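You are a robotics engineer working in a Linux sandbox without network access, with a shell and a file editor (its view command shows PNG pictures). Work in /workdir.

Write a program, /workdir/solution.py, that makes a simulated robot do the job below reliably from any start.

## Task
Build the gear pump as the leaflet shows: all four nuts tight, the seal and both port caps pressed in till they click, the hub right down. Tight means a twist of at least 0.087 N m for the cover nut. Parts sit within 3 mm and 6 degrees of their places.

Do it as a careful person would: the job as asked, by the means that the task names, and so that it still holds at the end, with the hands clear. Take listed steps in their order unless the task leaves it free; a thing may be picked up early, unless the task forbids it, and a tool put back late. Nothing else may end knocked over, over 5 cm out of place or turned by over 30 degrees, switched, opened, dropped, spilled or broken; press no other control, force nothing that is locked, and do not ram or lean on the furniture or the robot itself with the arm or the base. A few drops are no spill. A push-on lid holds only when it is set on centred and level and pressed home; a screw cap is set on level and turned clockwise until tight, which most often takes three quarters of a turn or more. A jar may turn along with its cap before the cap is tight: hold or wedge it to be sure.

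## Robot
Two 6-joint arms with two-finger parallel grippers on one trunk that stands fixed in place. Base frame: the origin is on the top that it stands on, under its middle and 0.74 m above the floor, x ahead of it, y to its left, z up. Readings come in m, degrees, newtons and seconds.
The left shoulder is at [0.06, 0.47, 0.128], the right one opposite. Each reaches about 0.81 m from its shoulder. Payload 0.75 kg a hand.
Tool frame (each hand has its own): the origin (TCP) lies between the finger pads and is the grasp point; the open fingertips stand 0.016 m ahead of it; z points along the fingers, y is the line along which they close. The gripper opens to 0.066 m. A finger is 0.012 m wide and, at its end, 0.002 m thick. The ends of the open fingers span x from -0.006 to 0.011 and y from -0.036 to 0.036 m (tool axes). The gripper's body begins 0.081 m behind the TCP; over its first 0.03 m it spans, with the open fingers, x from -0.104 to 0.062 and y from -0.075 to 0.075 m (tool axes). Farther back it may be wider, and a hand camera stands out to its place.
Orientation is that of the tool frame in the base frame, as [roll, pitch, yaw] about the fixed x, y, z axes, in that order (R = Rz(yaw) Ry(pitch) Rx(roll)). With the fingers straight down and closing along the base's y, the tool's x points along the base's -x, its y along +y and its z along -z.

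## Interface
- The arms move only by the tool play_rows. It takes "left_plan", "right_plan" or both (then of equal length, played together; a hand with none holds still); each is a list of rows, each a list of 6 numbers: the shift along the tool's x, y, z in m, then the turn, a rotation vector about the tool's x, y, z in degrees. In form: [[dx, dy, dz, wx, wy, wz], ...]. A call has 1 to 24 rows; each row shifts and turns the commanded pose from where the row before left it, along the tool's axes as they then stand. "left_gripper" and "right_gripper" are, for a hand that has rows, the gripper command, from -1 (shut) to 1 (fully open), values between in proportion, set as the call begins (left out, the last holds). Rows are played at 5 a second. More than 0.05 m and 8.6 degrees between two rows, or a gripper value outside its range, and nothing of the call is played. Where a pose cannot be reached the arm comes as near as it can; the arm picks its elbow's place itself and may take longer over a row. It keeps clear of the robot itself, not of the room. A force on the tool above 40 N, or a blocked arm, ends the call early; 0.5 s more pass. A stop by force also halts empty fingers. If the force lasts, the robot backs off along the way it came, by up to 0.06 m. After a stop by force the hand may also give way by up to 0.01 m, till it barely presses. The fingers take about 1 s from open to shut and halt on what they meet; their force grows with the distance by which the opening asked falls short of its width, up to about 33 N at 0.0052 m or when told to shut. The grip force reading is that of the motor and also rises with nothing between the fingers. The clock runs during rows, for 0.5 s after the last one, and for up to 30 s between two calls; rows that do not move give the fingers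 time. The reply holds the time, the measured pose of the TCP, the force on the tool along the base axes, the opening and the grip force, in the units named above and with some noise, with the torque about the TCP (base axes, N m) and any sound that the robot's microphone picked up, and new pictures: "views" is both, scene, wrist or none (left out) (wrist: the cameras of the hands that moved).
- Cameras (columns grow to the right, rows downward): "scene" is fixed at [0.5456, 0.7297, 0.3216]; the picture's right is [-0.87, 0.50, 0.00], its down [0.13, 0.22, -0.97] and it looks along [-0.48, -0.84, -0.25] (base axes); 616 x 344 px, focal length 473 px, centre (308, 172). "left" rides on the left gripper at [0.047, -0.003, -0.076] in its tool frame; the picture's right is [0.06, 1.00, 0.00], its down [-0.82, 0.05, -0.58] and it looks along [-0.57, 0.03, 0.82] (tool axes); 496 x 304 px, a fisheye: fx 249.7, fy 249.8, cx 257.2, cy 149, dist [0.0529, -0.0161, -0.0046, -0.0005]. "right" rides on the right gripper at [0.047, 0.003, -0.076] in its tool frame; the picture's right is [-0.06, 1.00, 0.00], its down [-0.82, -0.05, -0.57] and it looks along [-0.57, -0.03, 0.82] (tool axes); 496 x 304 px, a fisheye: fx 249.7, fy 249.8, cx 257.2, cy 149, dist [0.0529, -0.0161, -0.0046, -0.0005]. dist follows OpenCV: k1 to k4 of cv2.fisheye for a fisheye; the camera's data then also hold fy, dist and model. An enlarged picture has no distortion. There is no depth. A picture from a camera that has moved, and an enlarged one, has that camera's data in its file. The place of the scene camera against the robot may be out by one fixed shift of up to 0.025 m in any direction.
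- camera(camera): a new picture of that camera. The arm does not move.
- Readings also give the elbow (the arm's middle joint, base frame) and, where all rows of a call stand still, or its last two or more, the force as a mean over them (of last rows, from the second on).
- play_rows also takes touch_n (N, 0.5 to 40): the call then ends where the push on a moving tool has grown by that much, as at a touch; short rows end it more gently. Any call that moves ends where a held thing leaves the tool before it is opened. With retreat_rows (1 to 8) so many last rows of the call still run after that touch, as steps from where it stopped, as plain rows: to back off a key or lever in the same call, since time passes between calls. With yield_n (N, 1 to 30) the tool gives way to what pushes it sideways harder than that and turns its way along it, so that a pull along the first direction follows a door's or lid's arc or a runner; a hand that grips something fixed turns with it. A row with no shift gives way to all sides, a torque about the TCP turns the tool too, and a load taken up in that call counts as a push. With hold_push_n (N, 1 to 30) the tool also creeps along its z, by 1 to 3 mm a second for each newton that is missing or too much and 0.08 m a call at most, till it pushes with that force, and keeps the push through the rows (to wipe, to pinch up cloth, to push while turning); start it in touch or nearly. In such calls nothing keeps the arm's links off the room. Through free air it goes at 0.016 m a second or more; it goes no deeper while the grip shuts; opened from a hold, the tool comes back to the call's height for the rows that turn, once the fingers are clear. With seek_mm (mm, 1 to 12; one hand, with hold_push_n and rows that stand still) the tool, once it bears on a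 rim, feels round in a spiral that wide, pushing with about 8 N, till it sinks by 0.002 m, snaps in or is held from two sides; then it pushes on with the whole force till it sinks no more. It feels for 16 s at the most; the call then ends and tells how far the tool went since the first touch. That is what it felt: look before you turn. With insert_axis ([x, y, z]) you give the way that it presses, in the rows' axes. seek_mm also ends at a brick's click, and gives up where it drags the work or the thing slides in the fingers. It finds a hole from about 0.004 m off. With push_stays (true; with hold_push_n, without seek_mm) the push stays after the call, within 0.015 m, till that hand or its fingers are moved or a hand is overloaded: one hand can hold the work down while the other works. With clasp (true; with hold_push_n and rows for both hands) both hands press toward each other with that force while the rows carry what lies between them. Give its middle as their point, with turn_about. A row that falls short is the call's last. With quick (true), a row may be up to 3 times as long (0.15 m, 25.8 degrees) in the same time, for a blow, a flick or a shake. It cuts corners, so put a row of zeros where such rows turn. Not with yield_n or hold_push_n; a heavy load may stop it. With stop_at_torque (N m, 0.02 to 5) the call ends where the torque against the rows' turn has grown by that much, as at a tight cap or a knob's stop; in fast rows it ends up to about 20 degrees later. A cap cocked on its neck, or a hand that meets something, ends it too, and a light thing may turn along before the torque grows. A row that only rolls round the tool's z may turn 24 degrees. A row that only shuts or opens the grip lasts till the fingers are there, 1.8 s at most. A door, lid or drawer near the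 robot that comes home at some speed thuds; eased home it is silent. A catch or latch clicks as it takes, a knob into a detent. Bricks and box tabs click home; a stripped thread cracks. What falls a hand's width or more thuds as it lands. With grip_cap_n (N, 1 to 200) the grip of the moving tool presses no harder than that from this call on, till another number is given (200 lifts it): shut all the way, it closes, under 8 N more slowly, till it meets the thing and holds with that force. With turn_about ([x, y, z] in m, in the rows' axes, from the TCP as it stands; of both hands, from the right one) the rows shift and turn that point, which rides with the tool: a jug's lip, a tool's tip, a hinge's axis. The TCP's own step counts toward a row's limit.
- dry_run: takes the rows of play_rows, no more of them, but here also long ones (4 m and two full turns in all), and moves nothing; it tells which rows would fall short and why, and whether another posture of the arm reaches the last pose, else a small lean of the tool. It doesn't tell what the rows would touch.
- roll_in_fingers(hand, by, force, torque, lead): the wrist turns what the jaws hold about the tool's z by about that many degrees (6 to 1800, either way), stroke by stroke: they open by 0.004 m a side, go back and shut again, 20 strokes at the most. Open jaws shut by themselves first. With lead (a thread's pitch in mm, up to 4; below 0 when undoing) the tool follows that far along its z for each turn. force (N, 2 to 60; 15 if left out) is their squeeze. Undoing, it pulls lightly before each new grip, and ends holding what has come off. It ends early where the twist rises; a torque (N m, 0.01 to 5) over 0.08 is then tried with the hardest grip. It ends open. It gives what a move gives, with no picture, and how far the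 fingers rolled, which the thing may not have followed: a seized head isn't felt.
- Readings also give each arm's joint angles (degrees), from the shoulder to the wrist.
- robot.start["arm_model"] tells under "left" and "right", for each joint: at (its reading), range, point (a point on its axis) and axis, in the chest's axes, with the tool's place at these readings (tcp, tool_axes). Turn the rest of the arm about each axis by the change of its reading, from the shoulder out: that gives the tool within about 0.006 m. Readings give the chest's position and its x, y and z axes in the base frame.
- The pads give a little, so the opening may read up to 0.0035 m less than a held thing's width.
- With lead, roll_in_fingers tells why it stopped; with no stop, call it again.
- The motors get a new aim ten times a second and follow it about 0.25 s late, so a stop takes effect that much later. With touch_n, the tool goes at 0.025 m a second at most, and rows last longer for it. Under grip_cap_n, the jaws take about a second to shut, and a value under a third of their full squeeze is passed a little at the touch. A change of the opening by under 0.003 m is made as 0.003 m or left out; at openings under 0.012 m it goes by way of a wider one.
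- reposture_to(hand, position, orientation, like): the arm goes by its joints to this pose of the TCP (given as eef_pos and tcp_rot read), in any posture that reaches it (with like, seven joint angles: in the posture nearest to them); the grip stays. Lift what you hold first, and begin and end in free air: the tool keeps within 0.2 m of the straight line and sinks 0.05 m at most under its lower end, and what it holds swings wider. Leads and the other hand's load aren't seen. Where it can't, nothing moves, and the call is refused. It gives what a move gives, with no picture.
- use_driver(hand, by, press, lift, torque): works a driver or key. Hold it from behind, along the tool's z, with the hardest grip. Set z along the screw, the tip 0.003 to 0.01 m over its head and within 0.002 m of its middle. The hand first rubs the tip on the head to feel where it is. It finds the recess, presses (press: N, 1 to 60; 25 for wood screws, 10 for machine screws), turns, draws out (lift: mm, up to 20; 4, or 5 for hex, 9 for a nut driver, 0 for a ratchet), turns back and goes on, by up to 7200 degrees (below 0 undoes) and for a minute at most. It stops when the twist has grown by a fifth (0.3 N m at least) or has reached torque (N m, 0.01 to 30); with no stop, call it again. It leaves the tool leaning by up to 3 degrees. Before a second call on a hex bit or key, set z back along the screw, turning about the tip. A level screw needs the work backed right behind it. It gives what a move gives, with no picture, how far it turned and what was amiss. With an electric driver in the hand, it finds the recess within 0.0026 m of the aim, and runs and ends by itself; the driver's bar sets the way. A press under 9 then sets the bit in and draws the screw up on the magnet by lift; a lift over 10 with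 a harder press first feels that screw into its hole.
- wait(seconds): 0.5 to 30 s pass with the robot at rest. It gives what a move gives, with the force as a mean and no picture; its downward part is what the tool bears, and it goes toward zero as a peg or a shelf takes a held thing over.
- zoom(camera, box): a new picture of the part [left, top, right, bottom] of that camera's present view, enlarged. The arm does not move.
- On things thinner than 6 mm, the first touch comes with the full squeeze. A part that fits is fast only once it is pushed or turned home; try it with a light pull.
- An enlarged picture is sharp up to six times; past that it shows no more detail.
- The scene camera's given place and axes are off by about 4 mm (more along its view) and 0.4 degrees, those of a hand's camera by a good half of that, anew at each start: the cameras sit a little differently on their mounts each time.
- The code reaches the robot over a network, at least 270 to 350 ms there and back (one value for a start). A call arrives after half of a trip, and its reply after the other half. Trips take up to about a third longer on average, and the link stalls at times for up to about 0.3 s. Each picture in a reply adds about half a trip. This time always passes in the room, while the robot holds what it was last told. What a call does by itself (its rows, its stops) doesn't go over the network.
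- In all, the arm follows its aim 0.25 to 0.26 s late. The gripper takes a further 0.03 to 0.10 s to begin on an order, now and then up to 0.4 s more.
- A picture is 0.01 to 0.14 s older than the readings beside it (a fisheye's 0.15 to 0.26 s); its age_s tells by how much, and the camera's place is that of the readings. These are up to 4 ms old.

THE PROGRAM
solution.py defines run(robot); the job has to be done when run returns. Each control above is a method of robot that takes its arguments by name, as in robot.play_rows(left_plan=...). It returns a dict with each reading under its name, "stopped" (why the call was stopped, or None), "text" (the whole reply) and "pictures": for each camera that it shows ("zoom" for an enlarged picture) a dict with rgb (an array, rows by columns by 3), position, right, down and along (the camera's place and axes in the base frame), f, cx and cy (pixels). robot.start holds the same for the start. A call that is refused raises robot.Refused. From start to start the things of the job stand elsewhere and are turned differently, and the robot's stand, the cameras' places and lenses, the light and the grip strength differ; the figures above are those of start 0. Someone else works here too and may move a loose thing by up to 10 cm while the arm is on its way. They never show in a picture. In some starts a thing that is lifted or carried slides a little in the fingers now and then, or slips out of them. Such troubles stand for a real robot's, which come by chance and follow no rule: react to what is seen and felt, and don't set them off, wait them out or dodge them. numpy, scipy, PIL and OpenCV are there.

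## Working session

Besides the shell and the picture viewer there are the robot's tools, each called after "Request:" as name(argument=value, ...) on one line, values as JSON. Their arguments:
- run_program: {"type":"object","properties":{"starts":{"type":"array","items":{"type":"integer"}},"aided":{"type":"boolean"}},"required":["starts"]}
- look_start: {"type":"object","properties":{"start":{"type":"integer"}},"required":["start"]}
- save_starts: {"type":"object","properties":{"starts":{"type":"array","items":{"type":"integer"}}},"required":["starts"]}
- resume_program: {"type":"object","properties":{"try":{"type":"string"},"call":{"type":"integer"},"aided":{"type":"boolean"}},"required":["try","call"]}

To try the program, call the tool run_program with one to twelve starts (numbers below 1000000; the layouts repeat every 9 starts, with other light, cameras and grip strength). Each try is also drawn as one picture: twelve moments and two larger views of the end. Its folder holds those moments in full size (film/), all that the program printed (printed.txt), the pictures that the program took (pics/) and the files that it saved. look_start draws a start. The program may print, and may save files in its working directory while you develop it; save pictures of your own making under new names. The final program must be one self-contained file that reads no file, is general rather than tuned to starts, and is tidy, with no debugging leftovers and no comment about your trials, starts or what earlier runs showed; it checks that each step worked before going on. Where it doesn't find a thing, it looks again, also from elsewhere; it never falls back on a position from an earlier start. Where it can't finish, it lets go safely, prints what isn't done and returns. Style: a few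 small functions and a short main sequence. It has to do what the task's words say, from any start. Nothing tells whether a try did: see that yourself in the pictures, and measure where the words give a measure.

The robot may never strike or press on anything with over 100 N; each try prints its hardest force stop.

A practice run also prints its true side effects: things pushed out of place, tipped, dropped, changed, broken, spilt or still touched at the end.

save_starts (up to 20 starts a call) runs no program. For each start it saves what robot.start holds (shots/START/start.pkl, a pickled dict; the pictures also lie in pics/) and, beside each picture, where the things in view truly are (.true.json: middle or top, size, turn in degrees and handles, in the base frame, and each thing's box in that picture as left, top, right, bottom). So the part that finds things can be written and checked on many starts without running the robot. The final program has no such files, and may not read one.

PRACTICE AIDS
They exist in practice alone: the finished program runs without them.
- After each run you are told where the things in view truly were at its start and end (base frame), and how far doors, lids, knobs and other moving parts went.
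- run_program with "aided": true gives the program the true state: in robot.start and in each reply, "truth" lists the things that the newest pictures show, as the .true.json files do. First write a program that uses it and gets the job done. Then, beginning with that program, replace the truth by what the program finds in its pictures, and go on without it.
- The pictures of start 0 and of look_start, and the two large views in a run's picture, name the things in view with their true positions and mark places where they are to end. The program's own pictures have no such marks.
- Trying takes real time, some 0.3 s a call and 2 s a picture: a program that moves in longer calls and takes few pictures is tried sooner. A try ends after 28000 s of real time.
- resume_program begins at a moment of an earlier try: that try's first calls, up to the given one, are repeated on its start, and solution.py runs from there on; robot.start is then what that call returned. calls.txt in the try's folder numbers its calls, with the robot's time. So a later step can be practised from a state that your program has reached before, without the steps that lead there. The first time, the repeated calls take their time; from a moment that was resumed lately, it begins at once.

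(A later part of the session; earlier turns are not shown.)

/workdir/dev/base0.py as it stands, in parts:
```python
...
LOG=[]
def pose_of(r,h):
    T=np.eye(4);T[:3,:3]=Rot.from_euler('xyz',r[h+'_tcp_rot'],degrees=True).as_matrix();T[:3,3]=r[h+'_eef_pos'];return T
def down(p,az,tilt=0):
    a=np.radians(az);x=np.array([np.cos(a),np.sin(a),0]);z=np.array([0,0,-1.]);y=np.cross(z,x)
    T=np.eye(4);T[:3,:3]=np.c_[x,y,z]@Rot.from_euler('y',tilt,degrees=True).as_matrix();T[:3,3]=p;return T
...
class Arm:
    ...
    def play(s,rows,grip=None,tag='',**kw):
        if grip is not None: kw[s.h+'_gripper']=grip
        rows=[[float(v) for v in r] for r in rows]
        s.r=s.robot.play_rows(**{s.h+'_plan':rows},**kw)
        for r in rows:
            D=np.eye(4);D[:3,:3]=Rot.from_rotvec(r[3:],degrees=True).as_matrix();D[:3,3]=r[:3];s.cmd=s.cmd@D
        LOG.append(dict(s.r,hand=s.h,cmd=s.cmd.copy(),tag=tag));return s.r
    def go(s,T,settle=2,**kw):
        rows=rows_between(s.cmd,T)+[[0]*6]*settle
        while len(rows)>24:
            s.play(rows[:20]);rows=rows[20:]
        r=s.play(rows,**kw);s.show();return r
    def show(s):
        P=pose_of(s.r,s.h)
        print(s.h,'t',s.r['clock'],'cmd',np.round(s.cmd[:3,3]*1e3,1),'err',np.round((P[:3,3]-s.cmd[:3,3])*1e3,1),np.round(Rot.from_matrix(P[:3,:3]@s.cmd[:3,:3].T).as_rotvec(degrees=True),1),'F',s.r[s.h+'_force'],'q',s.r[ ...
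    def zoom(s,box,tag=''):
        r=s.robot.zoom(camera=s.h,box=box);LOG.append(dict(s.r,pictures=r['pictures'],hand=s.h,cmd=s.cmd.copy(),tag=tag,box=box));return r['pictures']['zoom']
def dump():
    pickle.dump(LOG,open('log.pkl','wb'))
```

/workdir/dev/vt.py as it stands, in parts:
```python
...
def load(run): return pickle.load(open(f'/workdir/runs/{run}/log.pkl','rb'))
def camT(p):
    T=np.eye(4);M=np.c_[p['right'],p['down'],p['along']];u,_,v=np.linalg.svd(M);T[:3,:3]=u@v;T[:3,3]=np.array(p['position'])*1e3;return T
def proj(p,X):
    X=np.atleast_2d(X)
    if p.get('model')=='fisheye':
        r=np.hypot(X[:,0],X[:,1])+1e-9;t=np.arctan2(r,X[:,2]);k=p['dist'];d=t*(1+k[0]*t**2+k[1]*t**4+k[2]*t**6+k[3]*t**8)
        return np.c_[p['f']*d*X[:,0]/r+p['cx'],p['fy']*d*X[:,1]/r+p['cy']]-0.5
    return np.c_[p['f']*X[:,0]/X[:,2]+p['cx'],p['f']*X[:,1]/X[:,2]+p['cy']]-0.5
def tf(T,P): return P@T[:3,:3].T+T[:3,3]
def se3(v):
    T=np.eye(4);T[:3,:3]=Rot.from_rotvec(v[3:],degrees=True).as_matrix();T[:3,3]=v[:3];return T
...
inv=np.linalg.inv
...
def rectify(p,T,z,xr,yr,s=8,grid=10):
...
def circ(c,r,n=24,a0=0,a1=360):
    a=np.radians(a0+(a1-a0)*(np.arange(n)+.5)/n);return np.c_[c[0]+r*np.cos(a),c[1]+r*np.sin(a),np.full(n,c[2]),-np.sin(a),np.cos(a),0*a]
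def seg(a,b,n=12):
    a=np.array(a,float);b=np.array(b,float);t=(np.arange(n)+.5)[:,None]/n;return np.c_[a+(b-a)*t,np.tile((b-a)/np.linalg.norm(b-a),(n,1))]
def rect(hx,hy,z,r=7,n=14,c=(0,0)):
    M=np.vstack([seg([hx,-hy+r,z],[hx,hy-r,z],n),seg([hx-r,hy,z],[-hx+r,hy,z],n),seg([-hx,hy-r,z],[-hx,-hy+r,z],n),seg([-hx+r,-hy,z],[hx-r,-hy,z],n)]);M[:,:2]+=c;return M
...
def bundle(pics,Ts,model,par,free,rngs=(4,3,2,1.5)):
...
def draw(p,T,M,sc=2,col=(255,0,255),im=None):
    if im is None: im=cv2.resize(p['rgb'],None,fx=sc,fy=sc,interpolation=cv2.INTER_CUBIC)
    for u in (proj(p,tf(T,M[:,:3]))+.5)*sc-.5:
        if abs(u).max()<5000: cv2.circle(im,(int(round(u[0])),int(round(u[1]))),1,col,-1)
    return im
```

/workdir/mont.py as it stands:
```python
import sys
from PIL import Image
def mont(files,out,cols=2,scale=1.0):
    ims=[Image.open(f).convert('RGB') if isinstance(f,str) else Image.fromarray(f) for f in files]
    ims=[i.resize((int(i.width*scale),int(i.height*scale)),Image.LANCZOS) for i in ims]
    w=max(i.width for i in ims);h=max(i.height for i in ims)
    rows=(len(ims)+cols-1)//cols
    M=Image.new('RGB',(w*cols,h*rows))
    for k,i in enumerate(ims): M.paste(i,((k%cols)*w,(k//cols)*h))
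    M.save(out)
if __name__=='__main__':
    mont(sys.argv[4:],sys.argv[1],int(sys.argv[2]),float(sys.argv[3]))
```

View /workdir/pics/a.png

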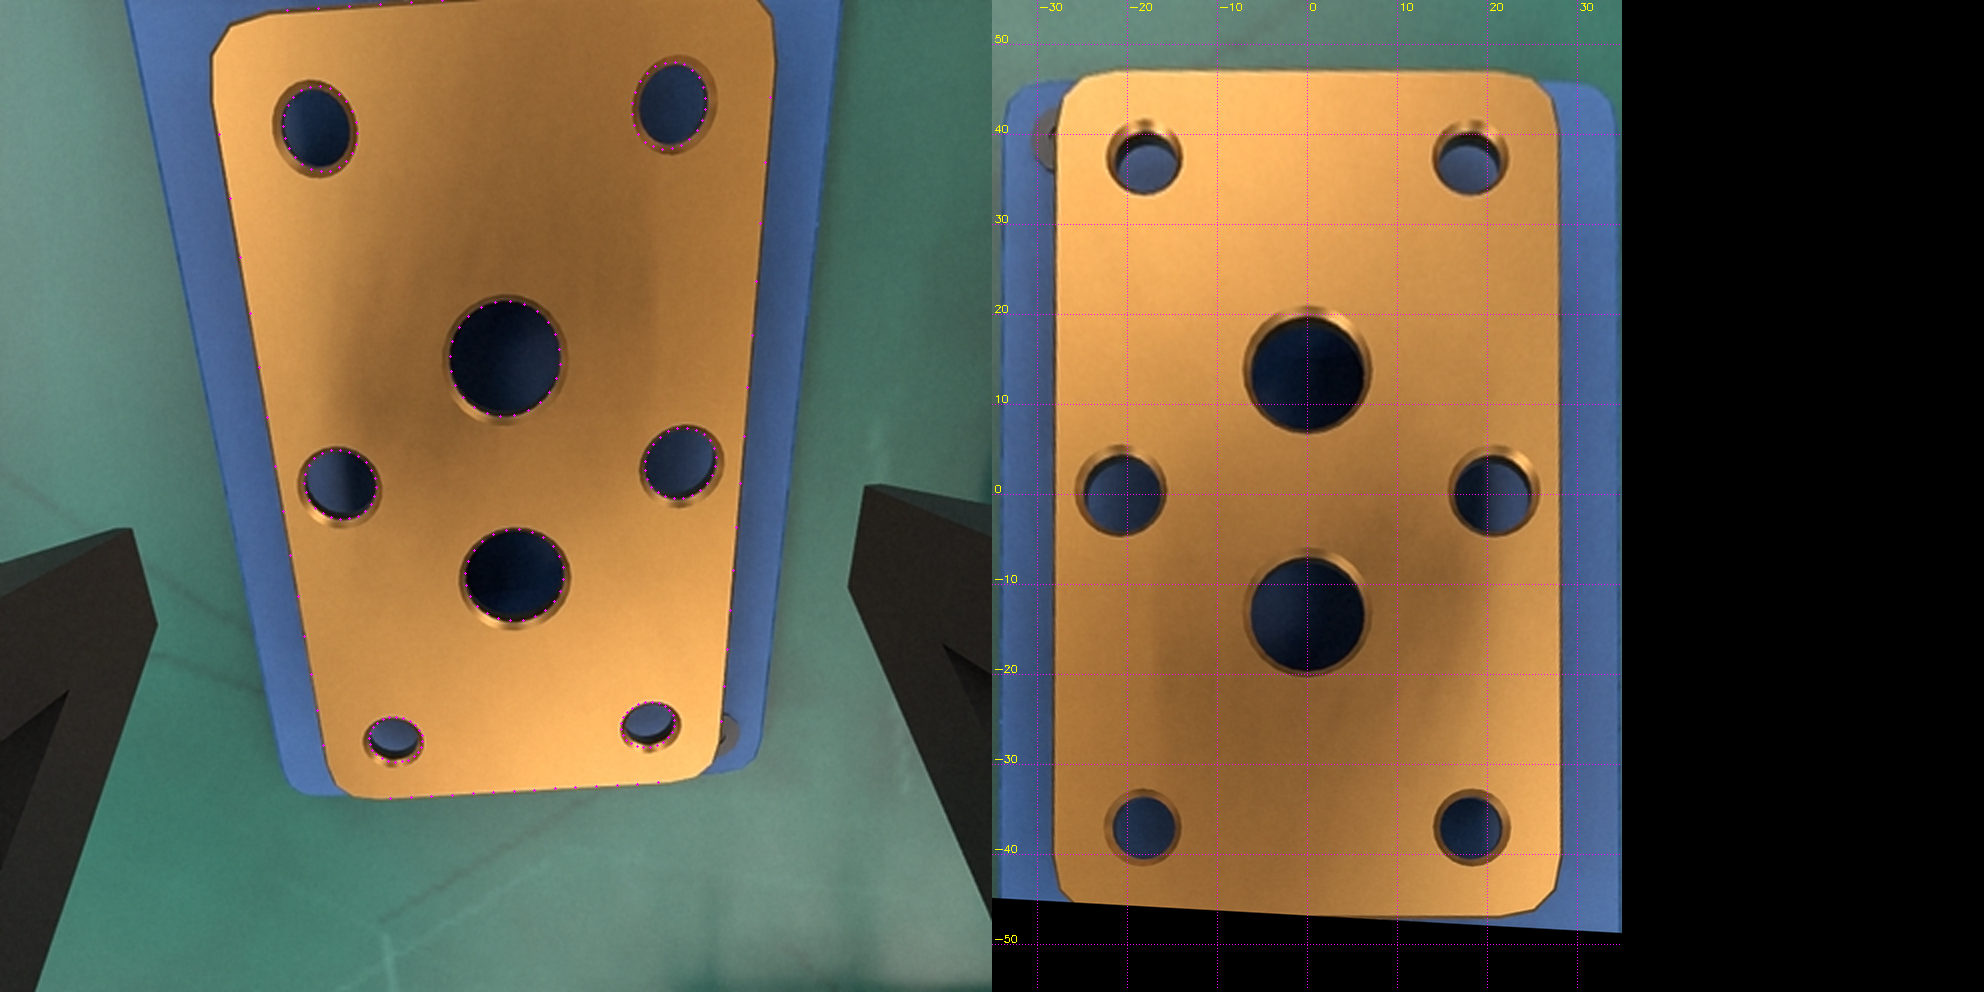

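```bash
cd /workdir; cat > dev/t3.py <<'E'
def zfix(arm,tag,P=(0.115,0,0.03),half=100):
    T=pose_of(arm.r,arm.h);v=T[:3,:3].T@(np.array(P)-T[:3,3])-[0.047,0,-0.076]
    s=1 if arm.h=='left' else -1
    v=np.array([[0.06*s,1,0],[-.82,.05*s,-.575],[-.57,.03*s,.82]])@v
    th=np.arctan2(np.hypot(v[0],v[1]),v[2]);u=250*th*v[:2]/np.hypot(v[0],v[1])+[257,149]
    u=np.clip(u,[half,20],[496-half,284]);hv=min(half,u[1],304-u[1])
    arm.zoom([int(u[0]-half),int(u[1]-hv),int(u[0]+half),int(u[1]+hv)],tag)
def run(robot):
    LOG.append(robot.start)
    try:
      for h,s in(('right',-1),('left',1)):
        A=Arm(robot,h);az=90*s
        A.go(down([0.2,0.25*s,0.20],az))
        c=np.array([0.115,0.0,0.135])
        A.go(down(c,az));zfix(A,'first')
        for d in ([.02,0,0],[-.02,0,0],[0,.02,0],[0,-.02,0],[0,0,.02],[0,0,-.015]):
            A.go(down(c+d,az));A.go(down(c,az));zfix(A,'back')
        for a in (25,-25):
            A.go(down(c,az+a));zfix(A,'yaw');A.go(down(c,az));zfix(A,'back')
        for t in (15,-15):
            A.go(down(c,az,t));zfix(A,'tilt')
        A.go(down(c+[0,0.05*s,0.05],az));zfix(A,'far')
        A.go(down(c+[0.05,0.07*s,0.0],az));zfix(A,'far')
        A.go(down(c,az))
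        if h=='right':
          for ax in range(3):
            for sg in (1,-1):
              for k in range(6):
                d=np.zeros(3);d[ax]=sg*0.002
                T=A.cmd.copy();T[:3,3]+=d;A.go(T,settle=1)
          for k in range(5):
            A.play([[0]*6]*10);A.show()
        A.go(down([0.2,0.25*s,0.20],az))
    finally:
        dump()
E
cat dev/base0.py dev/t3.py > solution.py
```

```text
(no output)
```

Request:
run_program(starts=[0])

```text
start 0: the program ran to its end; ended at 164 s after 119 calls; force stops 0; side effects: none; picture: runs/006_start0/film.png
truly, at the start (base frame, m): drive gear middle [0.069, -0.275, 0.045], turned 90.0 degrees; idler gear middle [0.069, -0.21, 0.027], turned 90.0 degrees; dowel pin middle [0.02, -0.242, 0.028], turned 90.0 degrees; wear plate middle [0.17, -0.299, 0.018], turned 90.0 degrees; dowel pin middle [0.02, -0.178, 0.028], turned 90.0 degrees; wear plate middle [0.175, -0.166, 0.018], turned 93.0 degrees; thick washer middle [0.123, 0.171, 0.018], turned 90.0 degrees; thick washer middle [0.123, 0.217, 0.018], turned 90.0 degrees; thick washer middle [0.123, 0.263, 0.018], turned 90.0 degrees; thick washer middle [0.123, 0.309, 0.018], turned 90.0 degrees; gear case middle [0.265, -0.132, 0.01], turned 88.0 degrees; front cover middle [0.063, 0.146, 0.01], turned 99.0 degrees; coupling hub middle [0.055, 0.271, 0.011], turned 113.0 degrees; cover nut middle [0.158, 0.177, 0.013], turned 84.0 degrees; cover nut middle [0.18, 0.223, 0.013], turned 81.0 degrees; cover nut middle [0.155, 0.273, 0.013], turned 91.0 degrees
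truly, at the end (base frame, m): drive gear middle [0.069, -0.275, 0.045], turned 90.0 degrees; idler gear middle [0.069, -0.21, 0.027], turned 90.0 degrees; dowel pin middle [0.02, -0.242, 0.028], turned 90.0 degrees; wear plate middle [0.17, -0.299, 0.018], turned 90.0 degrees; dowel pin middle [0.02, -0.178, 0.028], turned 90.0 degrees; wear plate middle [0.175, -0.166, 0.018], turned 93.0 degrees; thick washer middle [0.123, 0.171, 0.018], turned 90.0 degrees; thick washer middle [0.123, 0.217, 0.018], turned 90.0 degrees; thick washer middle [0.123, 0.263, 0.018], turned 90.0 degrees; thick washer middle [0.123, 0.309, 0.018], turned 90.0 degrees; gear case middle [0.265, -0.132, 0.01], turned 88.0 degrees; front cover middle [0.063, 0.146, 0.01], turned 99.0 degrees; coupling hub middle [0.055, 0.271, 0.011], turned 113.0 degrees; cover nut middle [0.158, 0.177, 0.013], turned 84.0 degrees; cover nut middle [0.18, 0.223, 0.013], turned 81.0 degrees; cover nut middle [0.155, 0.273, 0.013], turned 91.0 degrees
80.0, -6.4] w 0.066 
left t 128.7 cmd [115.  -0. 135.] err [ 2.6  2.6 -4.7] [ 1.  -0.9  0.1] F [-0.3, 6.9, -1.8] q [83.4, 24.3, 0.0, 74.7, -1.0, 81.9, -6.4] w 0.066 
left t 130.7 cmd [115. -20. 135.] err [ 4.5  2.1 -5.2] [ 1.  -0.9  0.1] F [0.0, 9.6, -1.7] q [83.4, 28.7, 0.0, 67.6, -1.0, 84.6, -6.4] w 0.066 
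left t 132.1 cmd [115.   0. 135.] err [  2.9  -1.5 -12.4] [ 1.6 -0.8  0.1] F [0.1, -9.8, 0.5] q [83.4, 25.9, 0.0, 73.6, -1.0, 82.0, -6.4] w 0.066 
left t 134.0 cmd [115.   0. 155.] err [  2.5   1.8 -16. ] [ 2.3 -0.7  0.1] F [0.9, -1.3, -3.8] q [83.4, 25.2, 0.0, 71.6, -1.0, 85.4, -6.4] w 0.066 
left t 135.6 cmd [115.  -0. 135.] err [ 2.9 -1.6 -5.4] [ 0.9 -0.8  0.1] F [0.0, -5.0, 2.2] q [83.4, 25.2, 0.0, 73.5, -1.0, 82.2, -6.4] w 0.066 
left t 137.5 cmd [115.  -0. 120.] err [ 2.8 -1.6 -1.1] [ 0.4 -0.9  0.1] F [-0.2, -0.6, 2.4] q [83.4, 25.2, 0.0, 75.5, -1.0, 79.7, -6.4] w 0.066 
left t 138.9 cmd [115.   0. 135.] err [  2.6   2.  -10.7] [ 1.7 -0.8  0.1] F [0.0, 3.5, -1.6] q [83.4, 25.2, 0.0, 74.5, -1.0, 82.0, -6.4] w 0.066 
left t 141.4 cmd [115.  -0. 135.] err [  2.5   1.5 -10. ] [ 1.6 -0.7 -0.5] F [-0.1, 0.7, -2.3] q [83.4, 25.1, 0.0, 74.4, -0.9, 82.0, 18.0] w 0.066 
left t 143.9 cmd [115.  -0. 135.] err [ 2.2  2.4 -9.6] [ 1.8 -0.7  0.4] F [-1.4, 3.4, -1.4] q [83.4, 25.1, 0.0, 74.3, -0.9, 82.3, -6.1] w 0.066 
left t 146.5 cmd [115.  -0. 135.] err [ 1.4  1.7 -8.9] [ 1.7 -0.4  0.4] F [0.2, 4.2, -2.6] q [83.4, 25.1, 0.0, 74.3, -0.7, 82.3, -31.2] w 0.066 
left t 149.1 cmd [115.  -0. 135.] err [ 1.8  1.  -8.7] [ 1.5 -0.6 -0.2] F [-0.4, -0.3, -0.6] q [83.4, 25.1, 0.0, 74.2, -0.7, 82.1, -6.8] w 0.066 
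left t 151.3 cmd [115.  -0. 135.] err [ 4.7  1.7 -4.6] [ 1.  -0.7  0. ] F [-1.1, 9.2, -2.1] q [83.7, 36.7, 0.0, 55.3, -2.4, 103.9, -6.4] w 0.066 
left t 154.0 cmd [115.  -0. 135.] err [ 0.3 -1.1 -9.8] [ 1.4 -0.7 -0.1] F [1.0, -7.3, 1.0] q [82.8, 15.7, 0.0, 90.0, 1.2, 60.7, -7.9] w 0.066 
left t 156.3 cmd [115.  50. 185.] err [ -0.3   0.8 -13.2] [ 2.1 -0.4 -0.3] F [-0.6, -0.3, -3.1] q [82.9, 14.3, 0.0, 81.9, -0.7, 85.9, -7.5] w 0.066 
left t 158.6 cmd [165.  70. 135.] err [ 1.  -1.3 -6.2] [ 1.2 -0.4  0.3] F [0.5, -6.7, 0.7] q [75.5, 13.7, 0.0, 91.1, -0.7, 76.3, -14.0] w 0.066 
left t 161.1 cmd [115.   0. 135.] err [ 3.2  3.9 -5.7] [ 1.1 -0.6 -0. ] F [-1.1, 8.2, -2.1] q [83.2, 24.2, 0.0, 75.0, -0.7, 81.9, -6.8] w 0.066 
left t 164.3 cmd [200. 250. 200.] err [ 1.3 -2.5 -0.8] [ 0.5 -0.4  0.2] F [1.8, -5.2, 0.9] q [58.0, -17.6, 0.0, 113.9, -0.7, 83.9, -31.7] w 0.066
```

```bash
cd /workdir; cut -c1-200 runs/006_start0/printed.txt | sed -n 22,68p | sed 's/w 0.06.*//'
```

```text
right t 47.2 cmd [165. -70. 135.] err [ 1.7 -0.9 -8.6] [-1.5 -0.6 -0.2] F [1.7, 5.7, 1.0] q [75.5, 13.6, 0.0, 91.8, -1.0, 75.9, -14.1] 
right t 49.5 cmd [115.  -0. 135.] err [ 2.9 -3.8 -7.1] [-1.2 -0.9  0.2] F [-0.2, -7.9, -1.3] q [83.3, 24.3, 0.0, 75.1, -1.0, 81.7, -6.7] 
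right t 50.7 cmd [117.  -0. 135.] err [ 1.  -3.7 -7.1] [-1.2 -0.9  0.2] F [-0.7, -6.1, -0.8] q [83.3, 24.4, 0.0, 75.1, -1.0, 81.7, -6.7] 
right t 52.0 cmd [119.  -0. 135.] err [-0.4 -3.4 -7.4] [-1.2 -0.9  0.1] F [-1.7, -5.8, -1.4] q [83.3, 24.4, 0.0, 75.0, -1.0, 81.7, -6.7] 
right t 53.2 cmd [121.  -0. 135.] err [-0.3 -3.2 -7.3] [-1.2 -0.9 -0.1] F [-2.1, -7.1, -3.3] q [83.0, 24.5, 0.0, 74.9, -1.0, 81.8, -6.8] 
right t 54.4 cmd [123.  -0. 135.] err [-0.6 -3.3 -7.2] [-1.2 -0.9  0. ] F [-1.3, -5.7, -1.3] q [82.8, 24.5, 0.0, 74.8, -1.0, 81.8, -7.1] 
right t 55.6 cmd [125.  -0. 135.] err [-0.5 -3.3 -7.5] [-1.2 -0.9  0. ] F [-1.0, -4.8, 0.2] q [82.6, 24.6, 0.0, 74.8, -1.0, 81.8, -7.3] 
right t 56.9 cmd [127.  -0. 135.] err [-0.3 -3.4 -8.1] [-1.3 -0.9  0. ] F [-1.3, -8.1, -1.8] q [82.3, 24.7, 0.0, 74.7, -1.0, 81.8, -7.6] 
right t 58.1 cmd [125.  -0. 135.] err [ 1.7 -3.3 -8. ] [-1.2 -0.9  0. ] F [-2.1, -5.7, -1.7] q [82.3, 24.7, 0.0, 74.7, -1.0, 81.8, -7.6] 
right t 59.3 cmd [123.  -0. 135.] err [ 3.8 -3.2 -8. ] [-1.2 -0.9  0. ] F [0.5, -2.2, -0.1] q [82.3, 24.7, 0.0, 74.6, -1.0, 81.8, -7.6] 
right t 60.5 cmd [121.  -0. 135.] err [ 3.7 -2.9 -8.2] [-1.2 -0.9  0. ] F [0.8, -1.3, -0.1] q [82.5, 24.8, 0.0, 74.6, -1.0, 81.8, -7.4] 
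right t 61.8 cmd [119.  -0. 135.] err [ 4.6 -2.7 -8. ] [-1.2 -0.9  0. ] F [0.8, -0.5, 0.2] q [82.7, 24.8, 0.0, 74.6, -1.0, 81.7, -7.2] 
right t 63.1 cmd [117.  -0. 135.] err [ 4.4 -2.1 -8.3] [-1.2 -0.9  0. ] F [0.1, -1.6, -0.2] q [83.0, 24.8, 0.0, 74.6, -1.0, 81.7, -7.0] 
right t 64.4 cmd [115.  -0. 135.] err [ 4.9 -1.5 -8.6] [-1.  -0.9  0. ] F [0.9, 4.5, 2.3] q [83.2, 24.8, 0.0, 74.7, -1.0, 81.5, -6.7] 
right t 65.6 cmd [115.   2. 135.] err [ 4.  -3.9 -8.5] [-1.2 -0.9  0. ] F [-0.2, -7.5, -1.4] q [83.2, 24.8, 0.0, 74.7, -1.0, 81.7, -6.6] 
right t 66.8 cmd [115.   4. 135.] err [ 4.1 -3.8 -8.2] [-1.2 -0.9  0. ] F [-0.2, -8.0, -2.0] q [83.3, 25.2, 0.0, 73.9, -1.0, 82.0, -6.6] 
right t 68.0 cmd [115.   6. 135.] err [ 4.1 -4.1 -8.4] [-1.3 -0.9  0. ] F [-0.8, -8.2, -1.9] q [83.3, 25.6, 0.0, 73.3, -1.0, 82.3, -6.6] 
right t 69.3 cmd [115.   8. 135.] err [ 3.9 -4.  -8.3] [-1.3 -0.9  0. ] F [-0.1, -7.2, -1.9] q [83.3, 26.1, 0.0, 72.6, -1.0, 82.6, -6.6] 
right t 70.5 cmd [115.  10. 135.] err [ 4.1 -3.8 -8.2] [-1.3 -0.9  0. ] F [-0.5, -7.9, -0.2] q [83.3, 26.5, 0.0, 71.8, -1.0, 82.9, -6.6] 
right t 71.7 cmd [115.  12. 135.] err [ 4.4 -4.1 -7.8] [-1.3 -0.9  0. ] F [-0.5, -8.0, -1.1] q [83.3, 26.8, 0.0, 71.2, -1.0, 83.2, -6.6] 
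right t 73.0 cmd [115.  10. 135.] err [ 4.4 -1.7 -8. ] [-1.1 -0.9  0. ] F [0.0, -0.3, 0.1] q [83.4, 26.9, 0.0, 71.2, -1.0, 83.0, -6.6] 
right t 74.2 cmd [115.   8. 135.] err [ 4.3  0.2 -9.2] [-1.2 -0.9  0. ] F [0.9, 4.7, 0.8] q [83.4, 26.9, 0.0, 71.4, -1.0, 82.8, -6.5] 
right t 75.5 cmd [115.   6. 135.] err [  3.8  -0.5 -13.4] [-1.7 -0.8  0. ] F [1.2, 7.6, 1.6] q [83.4, 26.8, 0.0, 72.3, -1.0, 82.5, -6.5] 
right t 76.7 cmd [115.   4. 135.] err [  3.7  -0.4 -15.5] [-2.  -0.8  0. ] F [0.8, 8.8, 0.3] q [83.4, 26.7, 0.0, 72.9, -1.0, 82.3, -6.5] 
right t 77.9 cmd [115.   2. 135.] err [  3.2  -0.7 -14.8] [-1.9 -0.8  0. ] F [0.8, 9.7, 1.0] q [83.4, 26.2, 0.0, 73.7, -1.0, 82.0, -6.5] 
right t 79.1 cmd [115.  -0. 135.] err [  2.9  -0.8 -15. ] [-1.9 -0.8  0. ] F [0.7, 8.0, -0.6] q [83.4, 25.7, 0.0, 74.4, -1.0, 81.7, -6.5] 
right t 80.4 cmd [115.  -0. 137.] err [  2.9  -1.4 -16.7] [-2.1 -0.8  0. ] F [-0.1, 6.0, -0.8] q [83.4, 25.7, 0.0, 74.4, -1.0, 81.9, -6.5] 
right t 81.6 cmd [115.  -0. 139.] err [  2.8  -2.8 -18.2] [-2.4 -0.8  0. ] F [0.3, 2.7, -1.9] q [83.4, 25.6, 0.0, 74.4, -1.0, 82.3, -6.5] 
right t 82.8 cmd [115.  -0. 141.] err [  2.4  -3.7 -19.2] [-2.7 -0.7  0. ] F [0.0, 0.1, -3.3] q [83.4, 25.6, 0.0, 74.3, -1.0, 82.7, -6.5] 
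right t 84.1 cmd [115.  -0. 143.] err [  2.5  -3.8 -19. ] [-2.7 -0.7  0. ] F [0.7, 0.9, -3.6] q [83.4, 25.5, 0.0, 74.1, -1.0, 83.0, -6.5] 
right t 85.3 cmd [115.  -0. 145.] err [  2.6  -3.6 -19.3] [-2.6 -0.7  0. ] F [0.3, 1.0, -3.5] q [83.4, 25.5, 0.0, 73.8, -1.0, 83.3, -6.5] 
right t 86.5 cmd [115.  -0. 147.] err [  2.3  -3.1 -19. ] [-2.6 -0.7  0. ] F [0.0, 0.5, -3.0] q [83.4, 25.4, 0.0, 73.4, -1.0, 83.7, -6.5] 
right t 87.7 cmd [115.  -0. 145.] err [  2.4  -2.  -16.5] [-2.3 -0.8  0. ] F [0.1, 5.3, -0.9] q [83.4, 25.4, 0.0, 73.4, -1.0, 83.5, -6.5] 
right t 89.0 cmd [115.  -0. 143.] err [  2.7  -0.9 -14.4] [-1.9 -0.8  0. ] F [0.7, 7.5, 0.4] q [83.4, 25.3, 0.0, 73.4, -1.0, 83.1, -6.5] 
right t 90.2 cmd [115.  -0. 141.] err [  2.7  -0.8 -13.5] [-1.7 -0.8  0. ] F [1.9, 6.3, 0.8] q [83.4, 25.3, 0.0, 73.6, -1.0, 82.7, -6.5] 
right t 91.5 cmd [115.  -0. 139.] err [  2.8  -0.6 -12.7] [-1.6 -0.9  0. ] F [1.7, 5.7, 0.8] q [83.4, 25.3, 0.0, 73.9, -1.0, 82.4, -6.5] 
right t 92.7 cmd [115.  -0. 137.] err [  2.8  -0.6 -11.3] [-1.5 -0.9  0. ] F [0.7, 6.0, 0.9] q [83.4, 25.3, 0.0, 74.1, -1.1, 82.1, -6.5] 
right t 94.0 cmd [115.  -0. 135.] err [  2.9  -0.4 -10.7] [-1.4 -0.9  0. ] F [1.2, 5.4, 0.4] q [83.4, 25.2, 0.0, 74.4, -1.1, 81.7, -6.5] 
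right t 96.9 cmd [115.  -0. 135.] err [  2.8  -0.7 -10.8] [-1.4 -0.9  0. ] F [0.3, 5.7, 0.4] q [83.4, 25.2, 0.0, 74.4, -1.1, 81.7, -6.5] 
right t 99.7 cmd [115.  -0. 135.] err [  2.8  -0.9 -10.9] [-1.4 -0.9  0. ] F [0.3, 3.9, 1.4] q [83.4, 25.2, 0.0, 74.5, -1.1, 81.7, -6.5] 
right t 102.5 cmd [115.  -0. 135.] err [  2.6  -1.  -11.1] [-1.4 -0.9  0. ] F [-0.1, 2.9, 0.5] q [83.4, 25.2, 0.0, 74.5, -1.1, 81.7, -6.5] 
right t 105.4 cmd [115.  -0. 135.] err [  2.6  -1.1 -11.1] [-1.5 -0.9  0. ] F [-0.7, 3.3, -0.5] q [83.4, 25.1, 0.0, 74.6, -1.1, 81.7, -6.5] 
right t 108.2 cmd [115.  -0. 135.] err [  2.5  -1.2 -11.1] [-1.5 -0.9  0. ] F [0.4, 3.3, 0.4] q [83.4, 25.1, 0.0, 74.6, -1.1, 81.7, -6.5] 
right t 111.5 cmd [ 200. -250.  200.] err [ 0.5  1.5 -2.2] [-0.8 -0.7 -0.1] F [2.0, 4.4, 1.5] q [58.4, -17.7, 0.0, 114.3, -1.0, 83.8, -31.5] 
left t 115.3 cmd [200. 250. 200.] err [1.9 0.5 2.6] [-0.1 -0.8  0.7] F [-0.2, 0.0, 3.0] q [57.6, -18.5, 0.0, 114.1, -0.7, 84.0, -31.7] 
left t 118.5 cmd [115.  -0. 135.] err [ 3.3  3.5 -5.3] [ 1.1 -0.8 -0. ] F [-0.6, 8.3, -2.1] q [83.3, 24.3, 0.0, 74.8, -0.9, 81.9, -6.6] 
left t 120.5 cmd [135.  -0. 135.] err [ 1.1  2.6 -4.1] [ 1.  -0.8  0.3] F [-2.0, 7.4, -1.3] q [81.1, 24.8, 0.0, 73.7, -0.9, 82.4, -8.5] 
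```

```bash
cd /workdir/dev; cat >> vt.py <<'E'
def orient(rgb,sig,blur):
    img=cv2.GaussianBlur(np.sqrt(rgb.astype(np.float32))*16,(0,0),sig)
    gx=cv2.Sobel(img,cv2.CV_32F,1,0)/8;gy=cv2.Sobel(img,cv2.CV_32F,0,1)/8
    a=(gx*gx-gy*gy).sum(2);b=(2*gx*gy).sum(2);m=(gx*gx+gy*gy).sum(2)
    o=np.dstack([a,b])/(m+9)[...,None]
    return cv2.GaussianBlur(o,(0,0),blur) if blur else o
def coarse(p,T,M,span=20,step=1,yaws=(-4,-2,0,2,4),blur=1.5):
    O=orient(p['rgb'],1,blur);h,w=O.shape[:2];best=(-9,None)
    g=np.arange(-span,span+.1,step);G=np.array([(x,y,0) for x in g for y in g])
    for yw in yaws:
        R=se3([0,0,0,0,0,yw]);P=tf(R,M[:,:3]);D=M[:,3:6]@R[:3,:3].T
        t=proj(p,tf(T,P+.1*D))-proj(p,tf(T,P));t/=np.linalg.norm(t,axis=1)[:,None];c=np.c_[t[:,1]**2-t[:,0]**2,-2*t[:,0]*t[:,1]]
        uv=proj(p,tf(T,(G[:,None]+P[None]).reshape(-1,3))).astype(np.float32).reshape(len(G),-1,2)
        s=(cv2.remap(O,uv[...,0],uv[...,1],cv2.INTER_LINEAR)*c).sum(2).mean(1);k=s.argmax()
        if s[k]>best[0]: best=(s[k],T@se3(np.r_[G[k],0,0,yw]))
    return best
def cyl(c,r,z0,z1,T,n=8):
    e=inv(T)[:3,3][:2]-c[:2];d=np.linalg.norm(e);e/=d;k=min(r/d,.99);t=np.array([-e[1],e[0]])
    return np.vstack([seg([*(c[:2]+r*(k*e+s*np.sqrt(1-k*k)*t)),z0],[*(c[:2]+r*(k*e+s*np.sqrt(1-k*k)*t)),z1],n) for s in(-1,1)])
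E
cat > g2.py <<'E'
from vt import *
L=load('006_start0')
Z=[e for e in L if 'zoom' in e.get('pictures',{})]
def holes(q,T=None):
    return np.vstack([circ([a*q['dx'],0,0],q['dr']) for a in(-1,1)]+[circ([0,a*q['gy'],0],q['gr']) for a in(-1,1)]+[rect(q['hx'],q['hy'],0,n=6)])
q=dict(dx=20.7,dr=4.6,gy=13.4,gr=6.6,hx=28,hy=47)
Ts=[];ims=[]
for e in Z:
    p=e['pictures']['zoom'];T0=inv(camT(p))@se3([115,0,26,0,0,0])
    s,T=coarse(p,T0,holes(q));(T,),_=bundle([p],[T],holes,q,[],(5,3,2));Ts.append(T)
pickle.dump(Ts,open('/tmp/Ts.pkl','wb'))
for i in (0,11,15,26):
    p=Z[i]['pictures']['zoom'];ims.append(draw(p,Ts[i],holes(q),1.5))
mont(ims[:2]+[rectify(Z[i]['pictures']['zoom'],Ts[i],-20,(-50,50),(-75,75),5) for i in(11,26)],'/workdir/pics/a.png',4,.66)
E
python3 g2.py | awk '{printf "%.2f ",$3}'
```

```text
0.79 0.81 0.66 0.77 0.87 1.10 0.72 0.72 0.81 0.57 0.50 0.34 0.41 0.95 0.69 0.57 0.53 0.39 0.49 0.48 0.55 0.35 0.50 0.66 0.54 0.42 0.44 0.63 0.48 0.61 
```

View /workdir/pics/a.png

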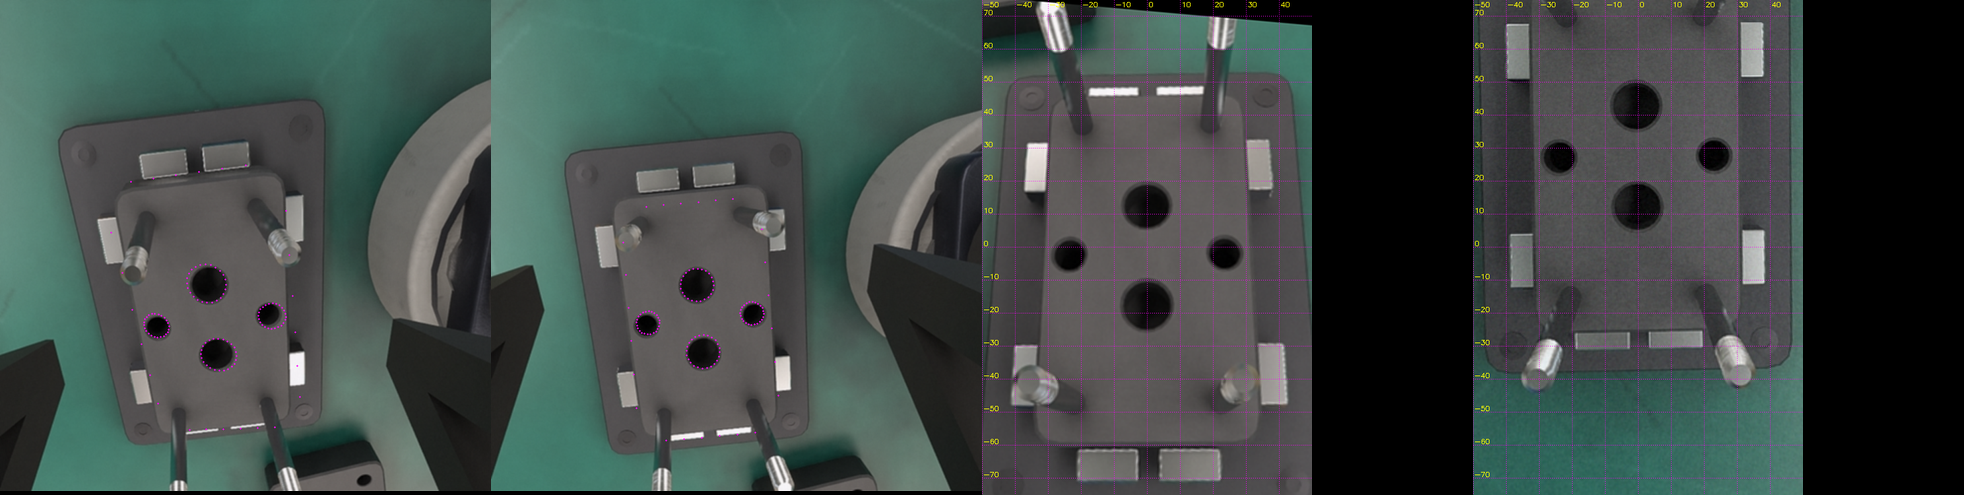

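```bash
cd /workdir/dev; cat > g3.py <<'E'
from vt import *
L0=load('004_start0');Z0=[e['pictures']['zoom'] for e in L0 if 'zoom' in e.get('pictures',{})]
names=dict(gy=13.4,dx=20.7,zt=60,cx=10,cy=53,cz=-8,ex=33,ey=28,bx=35,by=56,bz=-20)
def pts(q):
    d={}
    for s,n in((1,'+'),(-1,'-')):
        d['g'+n]=[0,s*q['gy'],0];d['d'+n]=[s*q['dx'],0,0]
        for t,m in((1,'+'),(-1,'-')):
            d['b'+n+m]=[18*s,37*t,0];d['t'+n+m]=[18*s,37*t,q['zt']];d['c'+n+m]=[q['cx']*s,q['cy']*t,q['cz']];d['e'+n+m]=[q['ex']*s,q['ey']*t,q['cz']];d['s'+n+m]=[q['bx']*s,q['by']*t,q['bz']]
    return d
obs=[(Z0[3],(843,843),{'g+':(1303,1258),'g-':(1303,1353),'d-':(1230,1307),'d+':(1377,1307),'b-+':(1229,1162),'b++':(1378,1162),'b--':(1246,1425),'b+-':(1362,1425),'t-+':(1202,1224),'t++':(1404,1224),'t--':(1229,1547),'t+-':(1379,1547),'c-+':(1260,1091),'c++':(1344,1091),'e-+':(1179,1185),'e++':(1426,1185),'e--':(1198,1386),'e+-':(1406,1386),'s-+':(1158,1064),'s++':(1447,1062),'s--':(1197,1445),'s+-':(1409,1444)}),
(Z0[2],(0,843),{'g-':(474,1404),'g+':(481,1498),'d+':(404,1459),'d-':(551,1445),'b--':(538,1310),'b++':(428,1580),'b-+':(548,1567),'t+-':(387,1337),'t--':(582,1322),'c+-':(421,1262),'c--':(497,1254),'e+-':(348,1351),'e++':(375,1546),'e-+':(589,1526),'s+-':(320,1251),'s--':(588,1228),'s++':(374,1611),'s-+':(598,1590)}),
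(Z0[0],(0,0),{'g-':(459,572),'g+':(467,645),'d-':(525,602),'t+-':(385,608),'t--':(547,591),'t-+':(555,826),'c+-':(408,443),'c--':(478,434),'e+-':(346,521),'e++':(378,675),'e-+':(559,655),'e--':(554,497),'s+-':(319,429),'s--':(561,397),'s++':(378,720),'s-+':(566,699)})]
K=list(names)
def f(x):
    d=pts(dict(zip(K,x[18:])));r=[]
    for i,(p,o,ob) in enumerate(obs):
        T=inv(camT(p))@se3([115,0,26,0,0,0])@se3(x[6*i:6*i+6])
        r.append((proj(p,tf(T,np.array([d[k] for k in ob],float)))-((np.array(list(ob.values()))-o+.5)/1.7-.5)).ravel())
    return np.concatenate(r)
s=least_squares(f,np.r_[np.zeros(18),list(names.values())],loss='soft_l1');print(np.std(s.fun),dict(zip(K,s.x[18:].round(2))),s.x[:18].reshape(3,6))
q0=dict(zip(K,s.x[18:]))
def fix(q,T):
    M=[circ([a*q['dx'],0,0],q['dr']) for a in(-1,1)]+[circ([0,a*q['gy'],0],q['gr']) for a in(-1,1)]
    M+=[rect(q['px'],q['py'],q['bz'],n=12)]
    for a in(-1,1):
        for b in(-1,1):
            M+=[rect(q['cl'],q['cw'],q['cz'],r=1,n=3,c=(a*q['cx'],b*q['cy'])),rect(q['cw'],q['cl'],q['cz'],r=1,n=3,c=(a*q['ex'],b*q['ey']))]
            M+=[cyl(np.array([18.*a,37*b]),q['sr'],8,44,T,6),circ([18*a,37*b,q['zt']],q['tr'],12)]
    return np.vstack(M)
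q=dict(q0,dr=4.6,gr=6.7,px=43,py=63,cl=8,cw=4,sr=3,tr=2)
L=load('006_start0');Z=[e['pictures']['zoom'] for e in L if 'zoom' in e.get('pictures',{})]
pics=[o[0] for o in obs];Ts=[inv(camT(p))@se3([115,0,26,0,0,0])@se3(s.x[6*i:6*i+6]) for i,p in enumerate(pics)]
fr=['dx','gy','dr','gr','px','py','bz','cl','cw','cz','cx','cy','ex','ey','sr','zt','tr']
Ts,q=bundle(pics,Ts,fix,q,['px','py','cl','cw'],(6,4,3))
Ts,q=bundle(pics,Ts,fix,q,fr,(3,2,2))
A=[]
for p in Z:
    T0=inv(camT(p))@se3([115,0,26,0,0,0]);sc,T=coarse(p,T0,fix(q,T0),blur=2.5);(T,),_=bundle([p],[T],fix,q,[],(8,6,4,3,2));A.append(T)
I=[0,7,9,11,12,13,15,22,24,26,27,28]
_,q=bundle([Z[i] for i in I],[A[i] for i in I],fix,q,fr,(2,2))
A=[bundle([p],[T],fix,q,[],(2,2))[0][0] for p,T in zip(Z,A)]
pickle.dump((A,q),open('/tmp/Ts.pkl','wb'))
mont([draw(Z[i],A[i],fix(q,A[i]),1.9) for i in (0,26)],'/workdir/pics/a.png',2)
E
python3 g3.py | grep -v '{}'
```

```text
0.622693359497346 {'gy': np.float64(13.54), 'dx': np.float64(20.63), 'zt': np.float64(61.69), 'cx': np.float64(10.5), 'cy': np.float64(51.42), 'cz': np.float64(-12.16), 'ex': np.float64(33.26), 'ey': np.float64(29.63), 'bx': np.float64(37.48), 'by': np.float64(56.68), 'bz': np.float64(-21.56)} [[ 7.36 26.59  1.22  1.89 -0.55  3.59]
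 [ 8.95 20.05 -7.83  0.23 -4.27  1.93]
 [ 9.69 20.17 -5.56 -0.28 -4.61  2.27]]
med res 0.6963584402948034 {'px': 45.85, 'py': 64.69, 'cl': 7.8, 'cw': 3.62}
med res 0.19327952177391394 {'dx': 20.52, 'gy': 13.4, 'dr': 3.92, 'gr': 6.08, 'px': 46.17, 'py': 64.71, 'bz': -21.22, 'cl': 7.8, 'cw': 3.53, 'cz': -11.57, 'cx': 10.41, 'cy': 51.59, 'ex': 32.74, 'ey': 29.37, 'sr': 2.81, 'zt': 62.92, 'tr': 1.86}
med res 0.20480364616626465 {'dx': 20.5, 'gy': 13.39, 'dr': 3.93, 'gr': 6.08, 'px': 46.04, 'py': 64.48, 'bz': -20.81, 'cl': 7.74, 'cw': 3.65, 'cz': -11.52, 'cx': 10.41, 'cy': 51.46, 'ex': 32.53, 'ey': 29.4, 'sr': 2.86, 'zt': 62.83, 'tr': 1.88}
```

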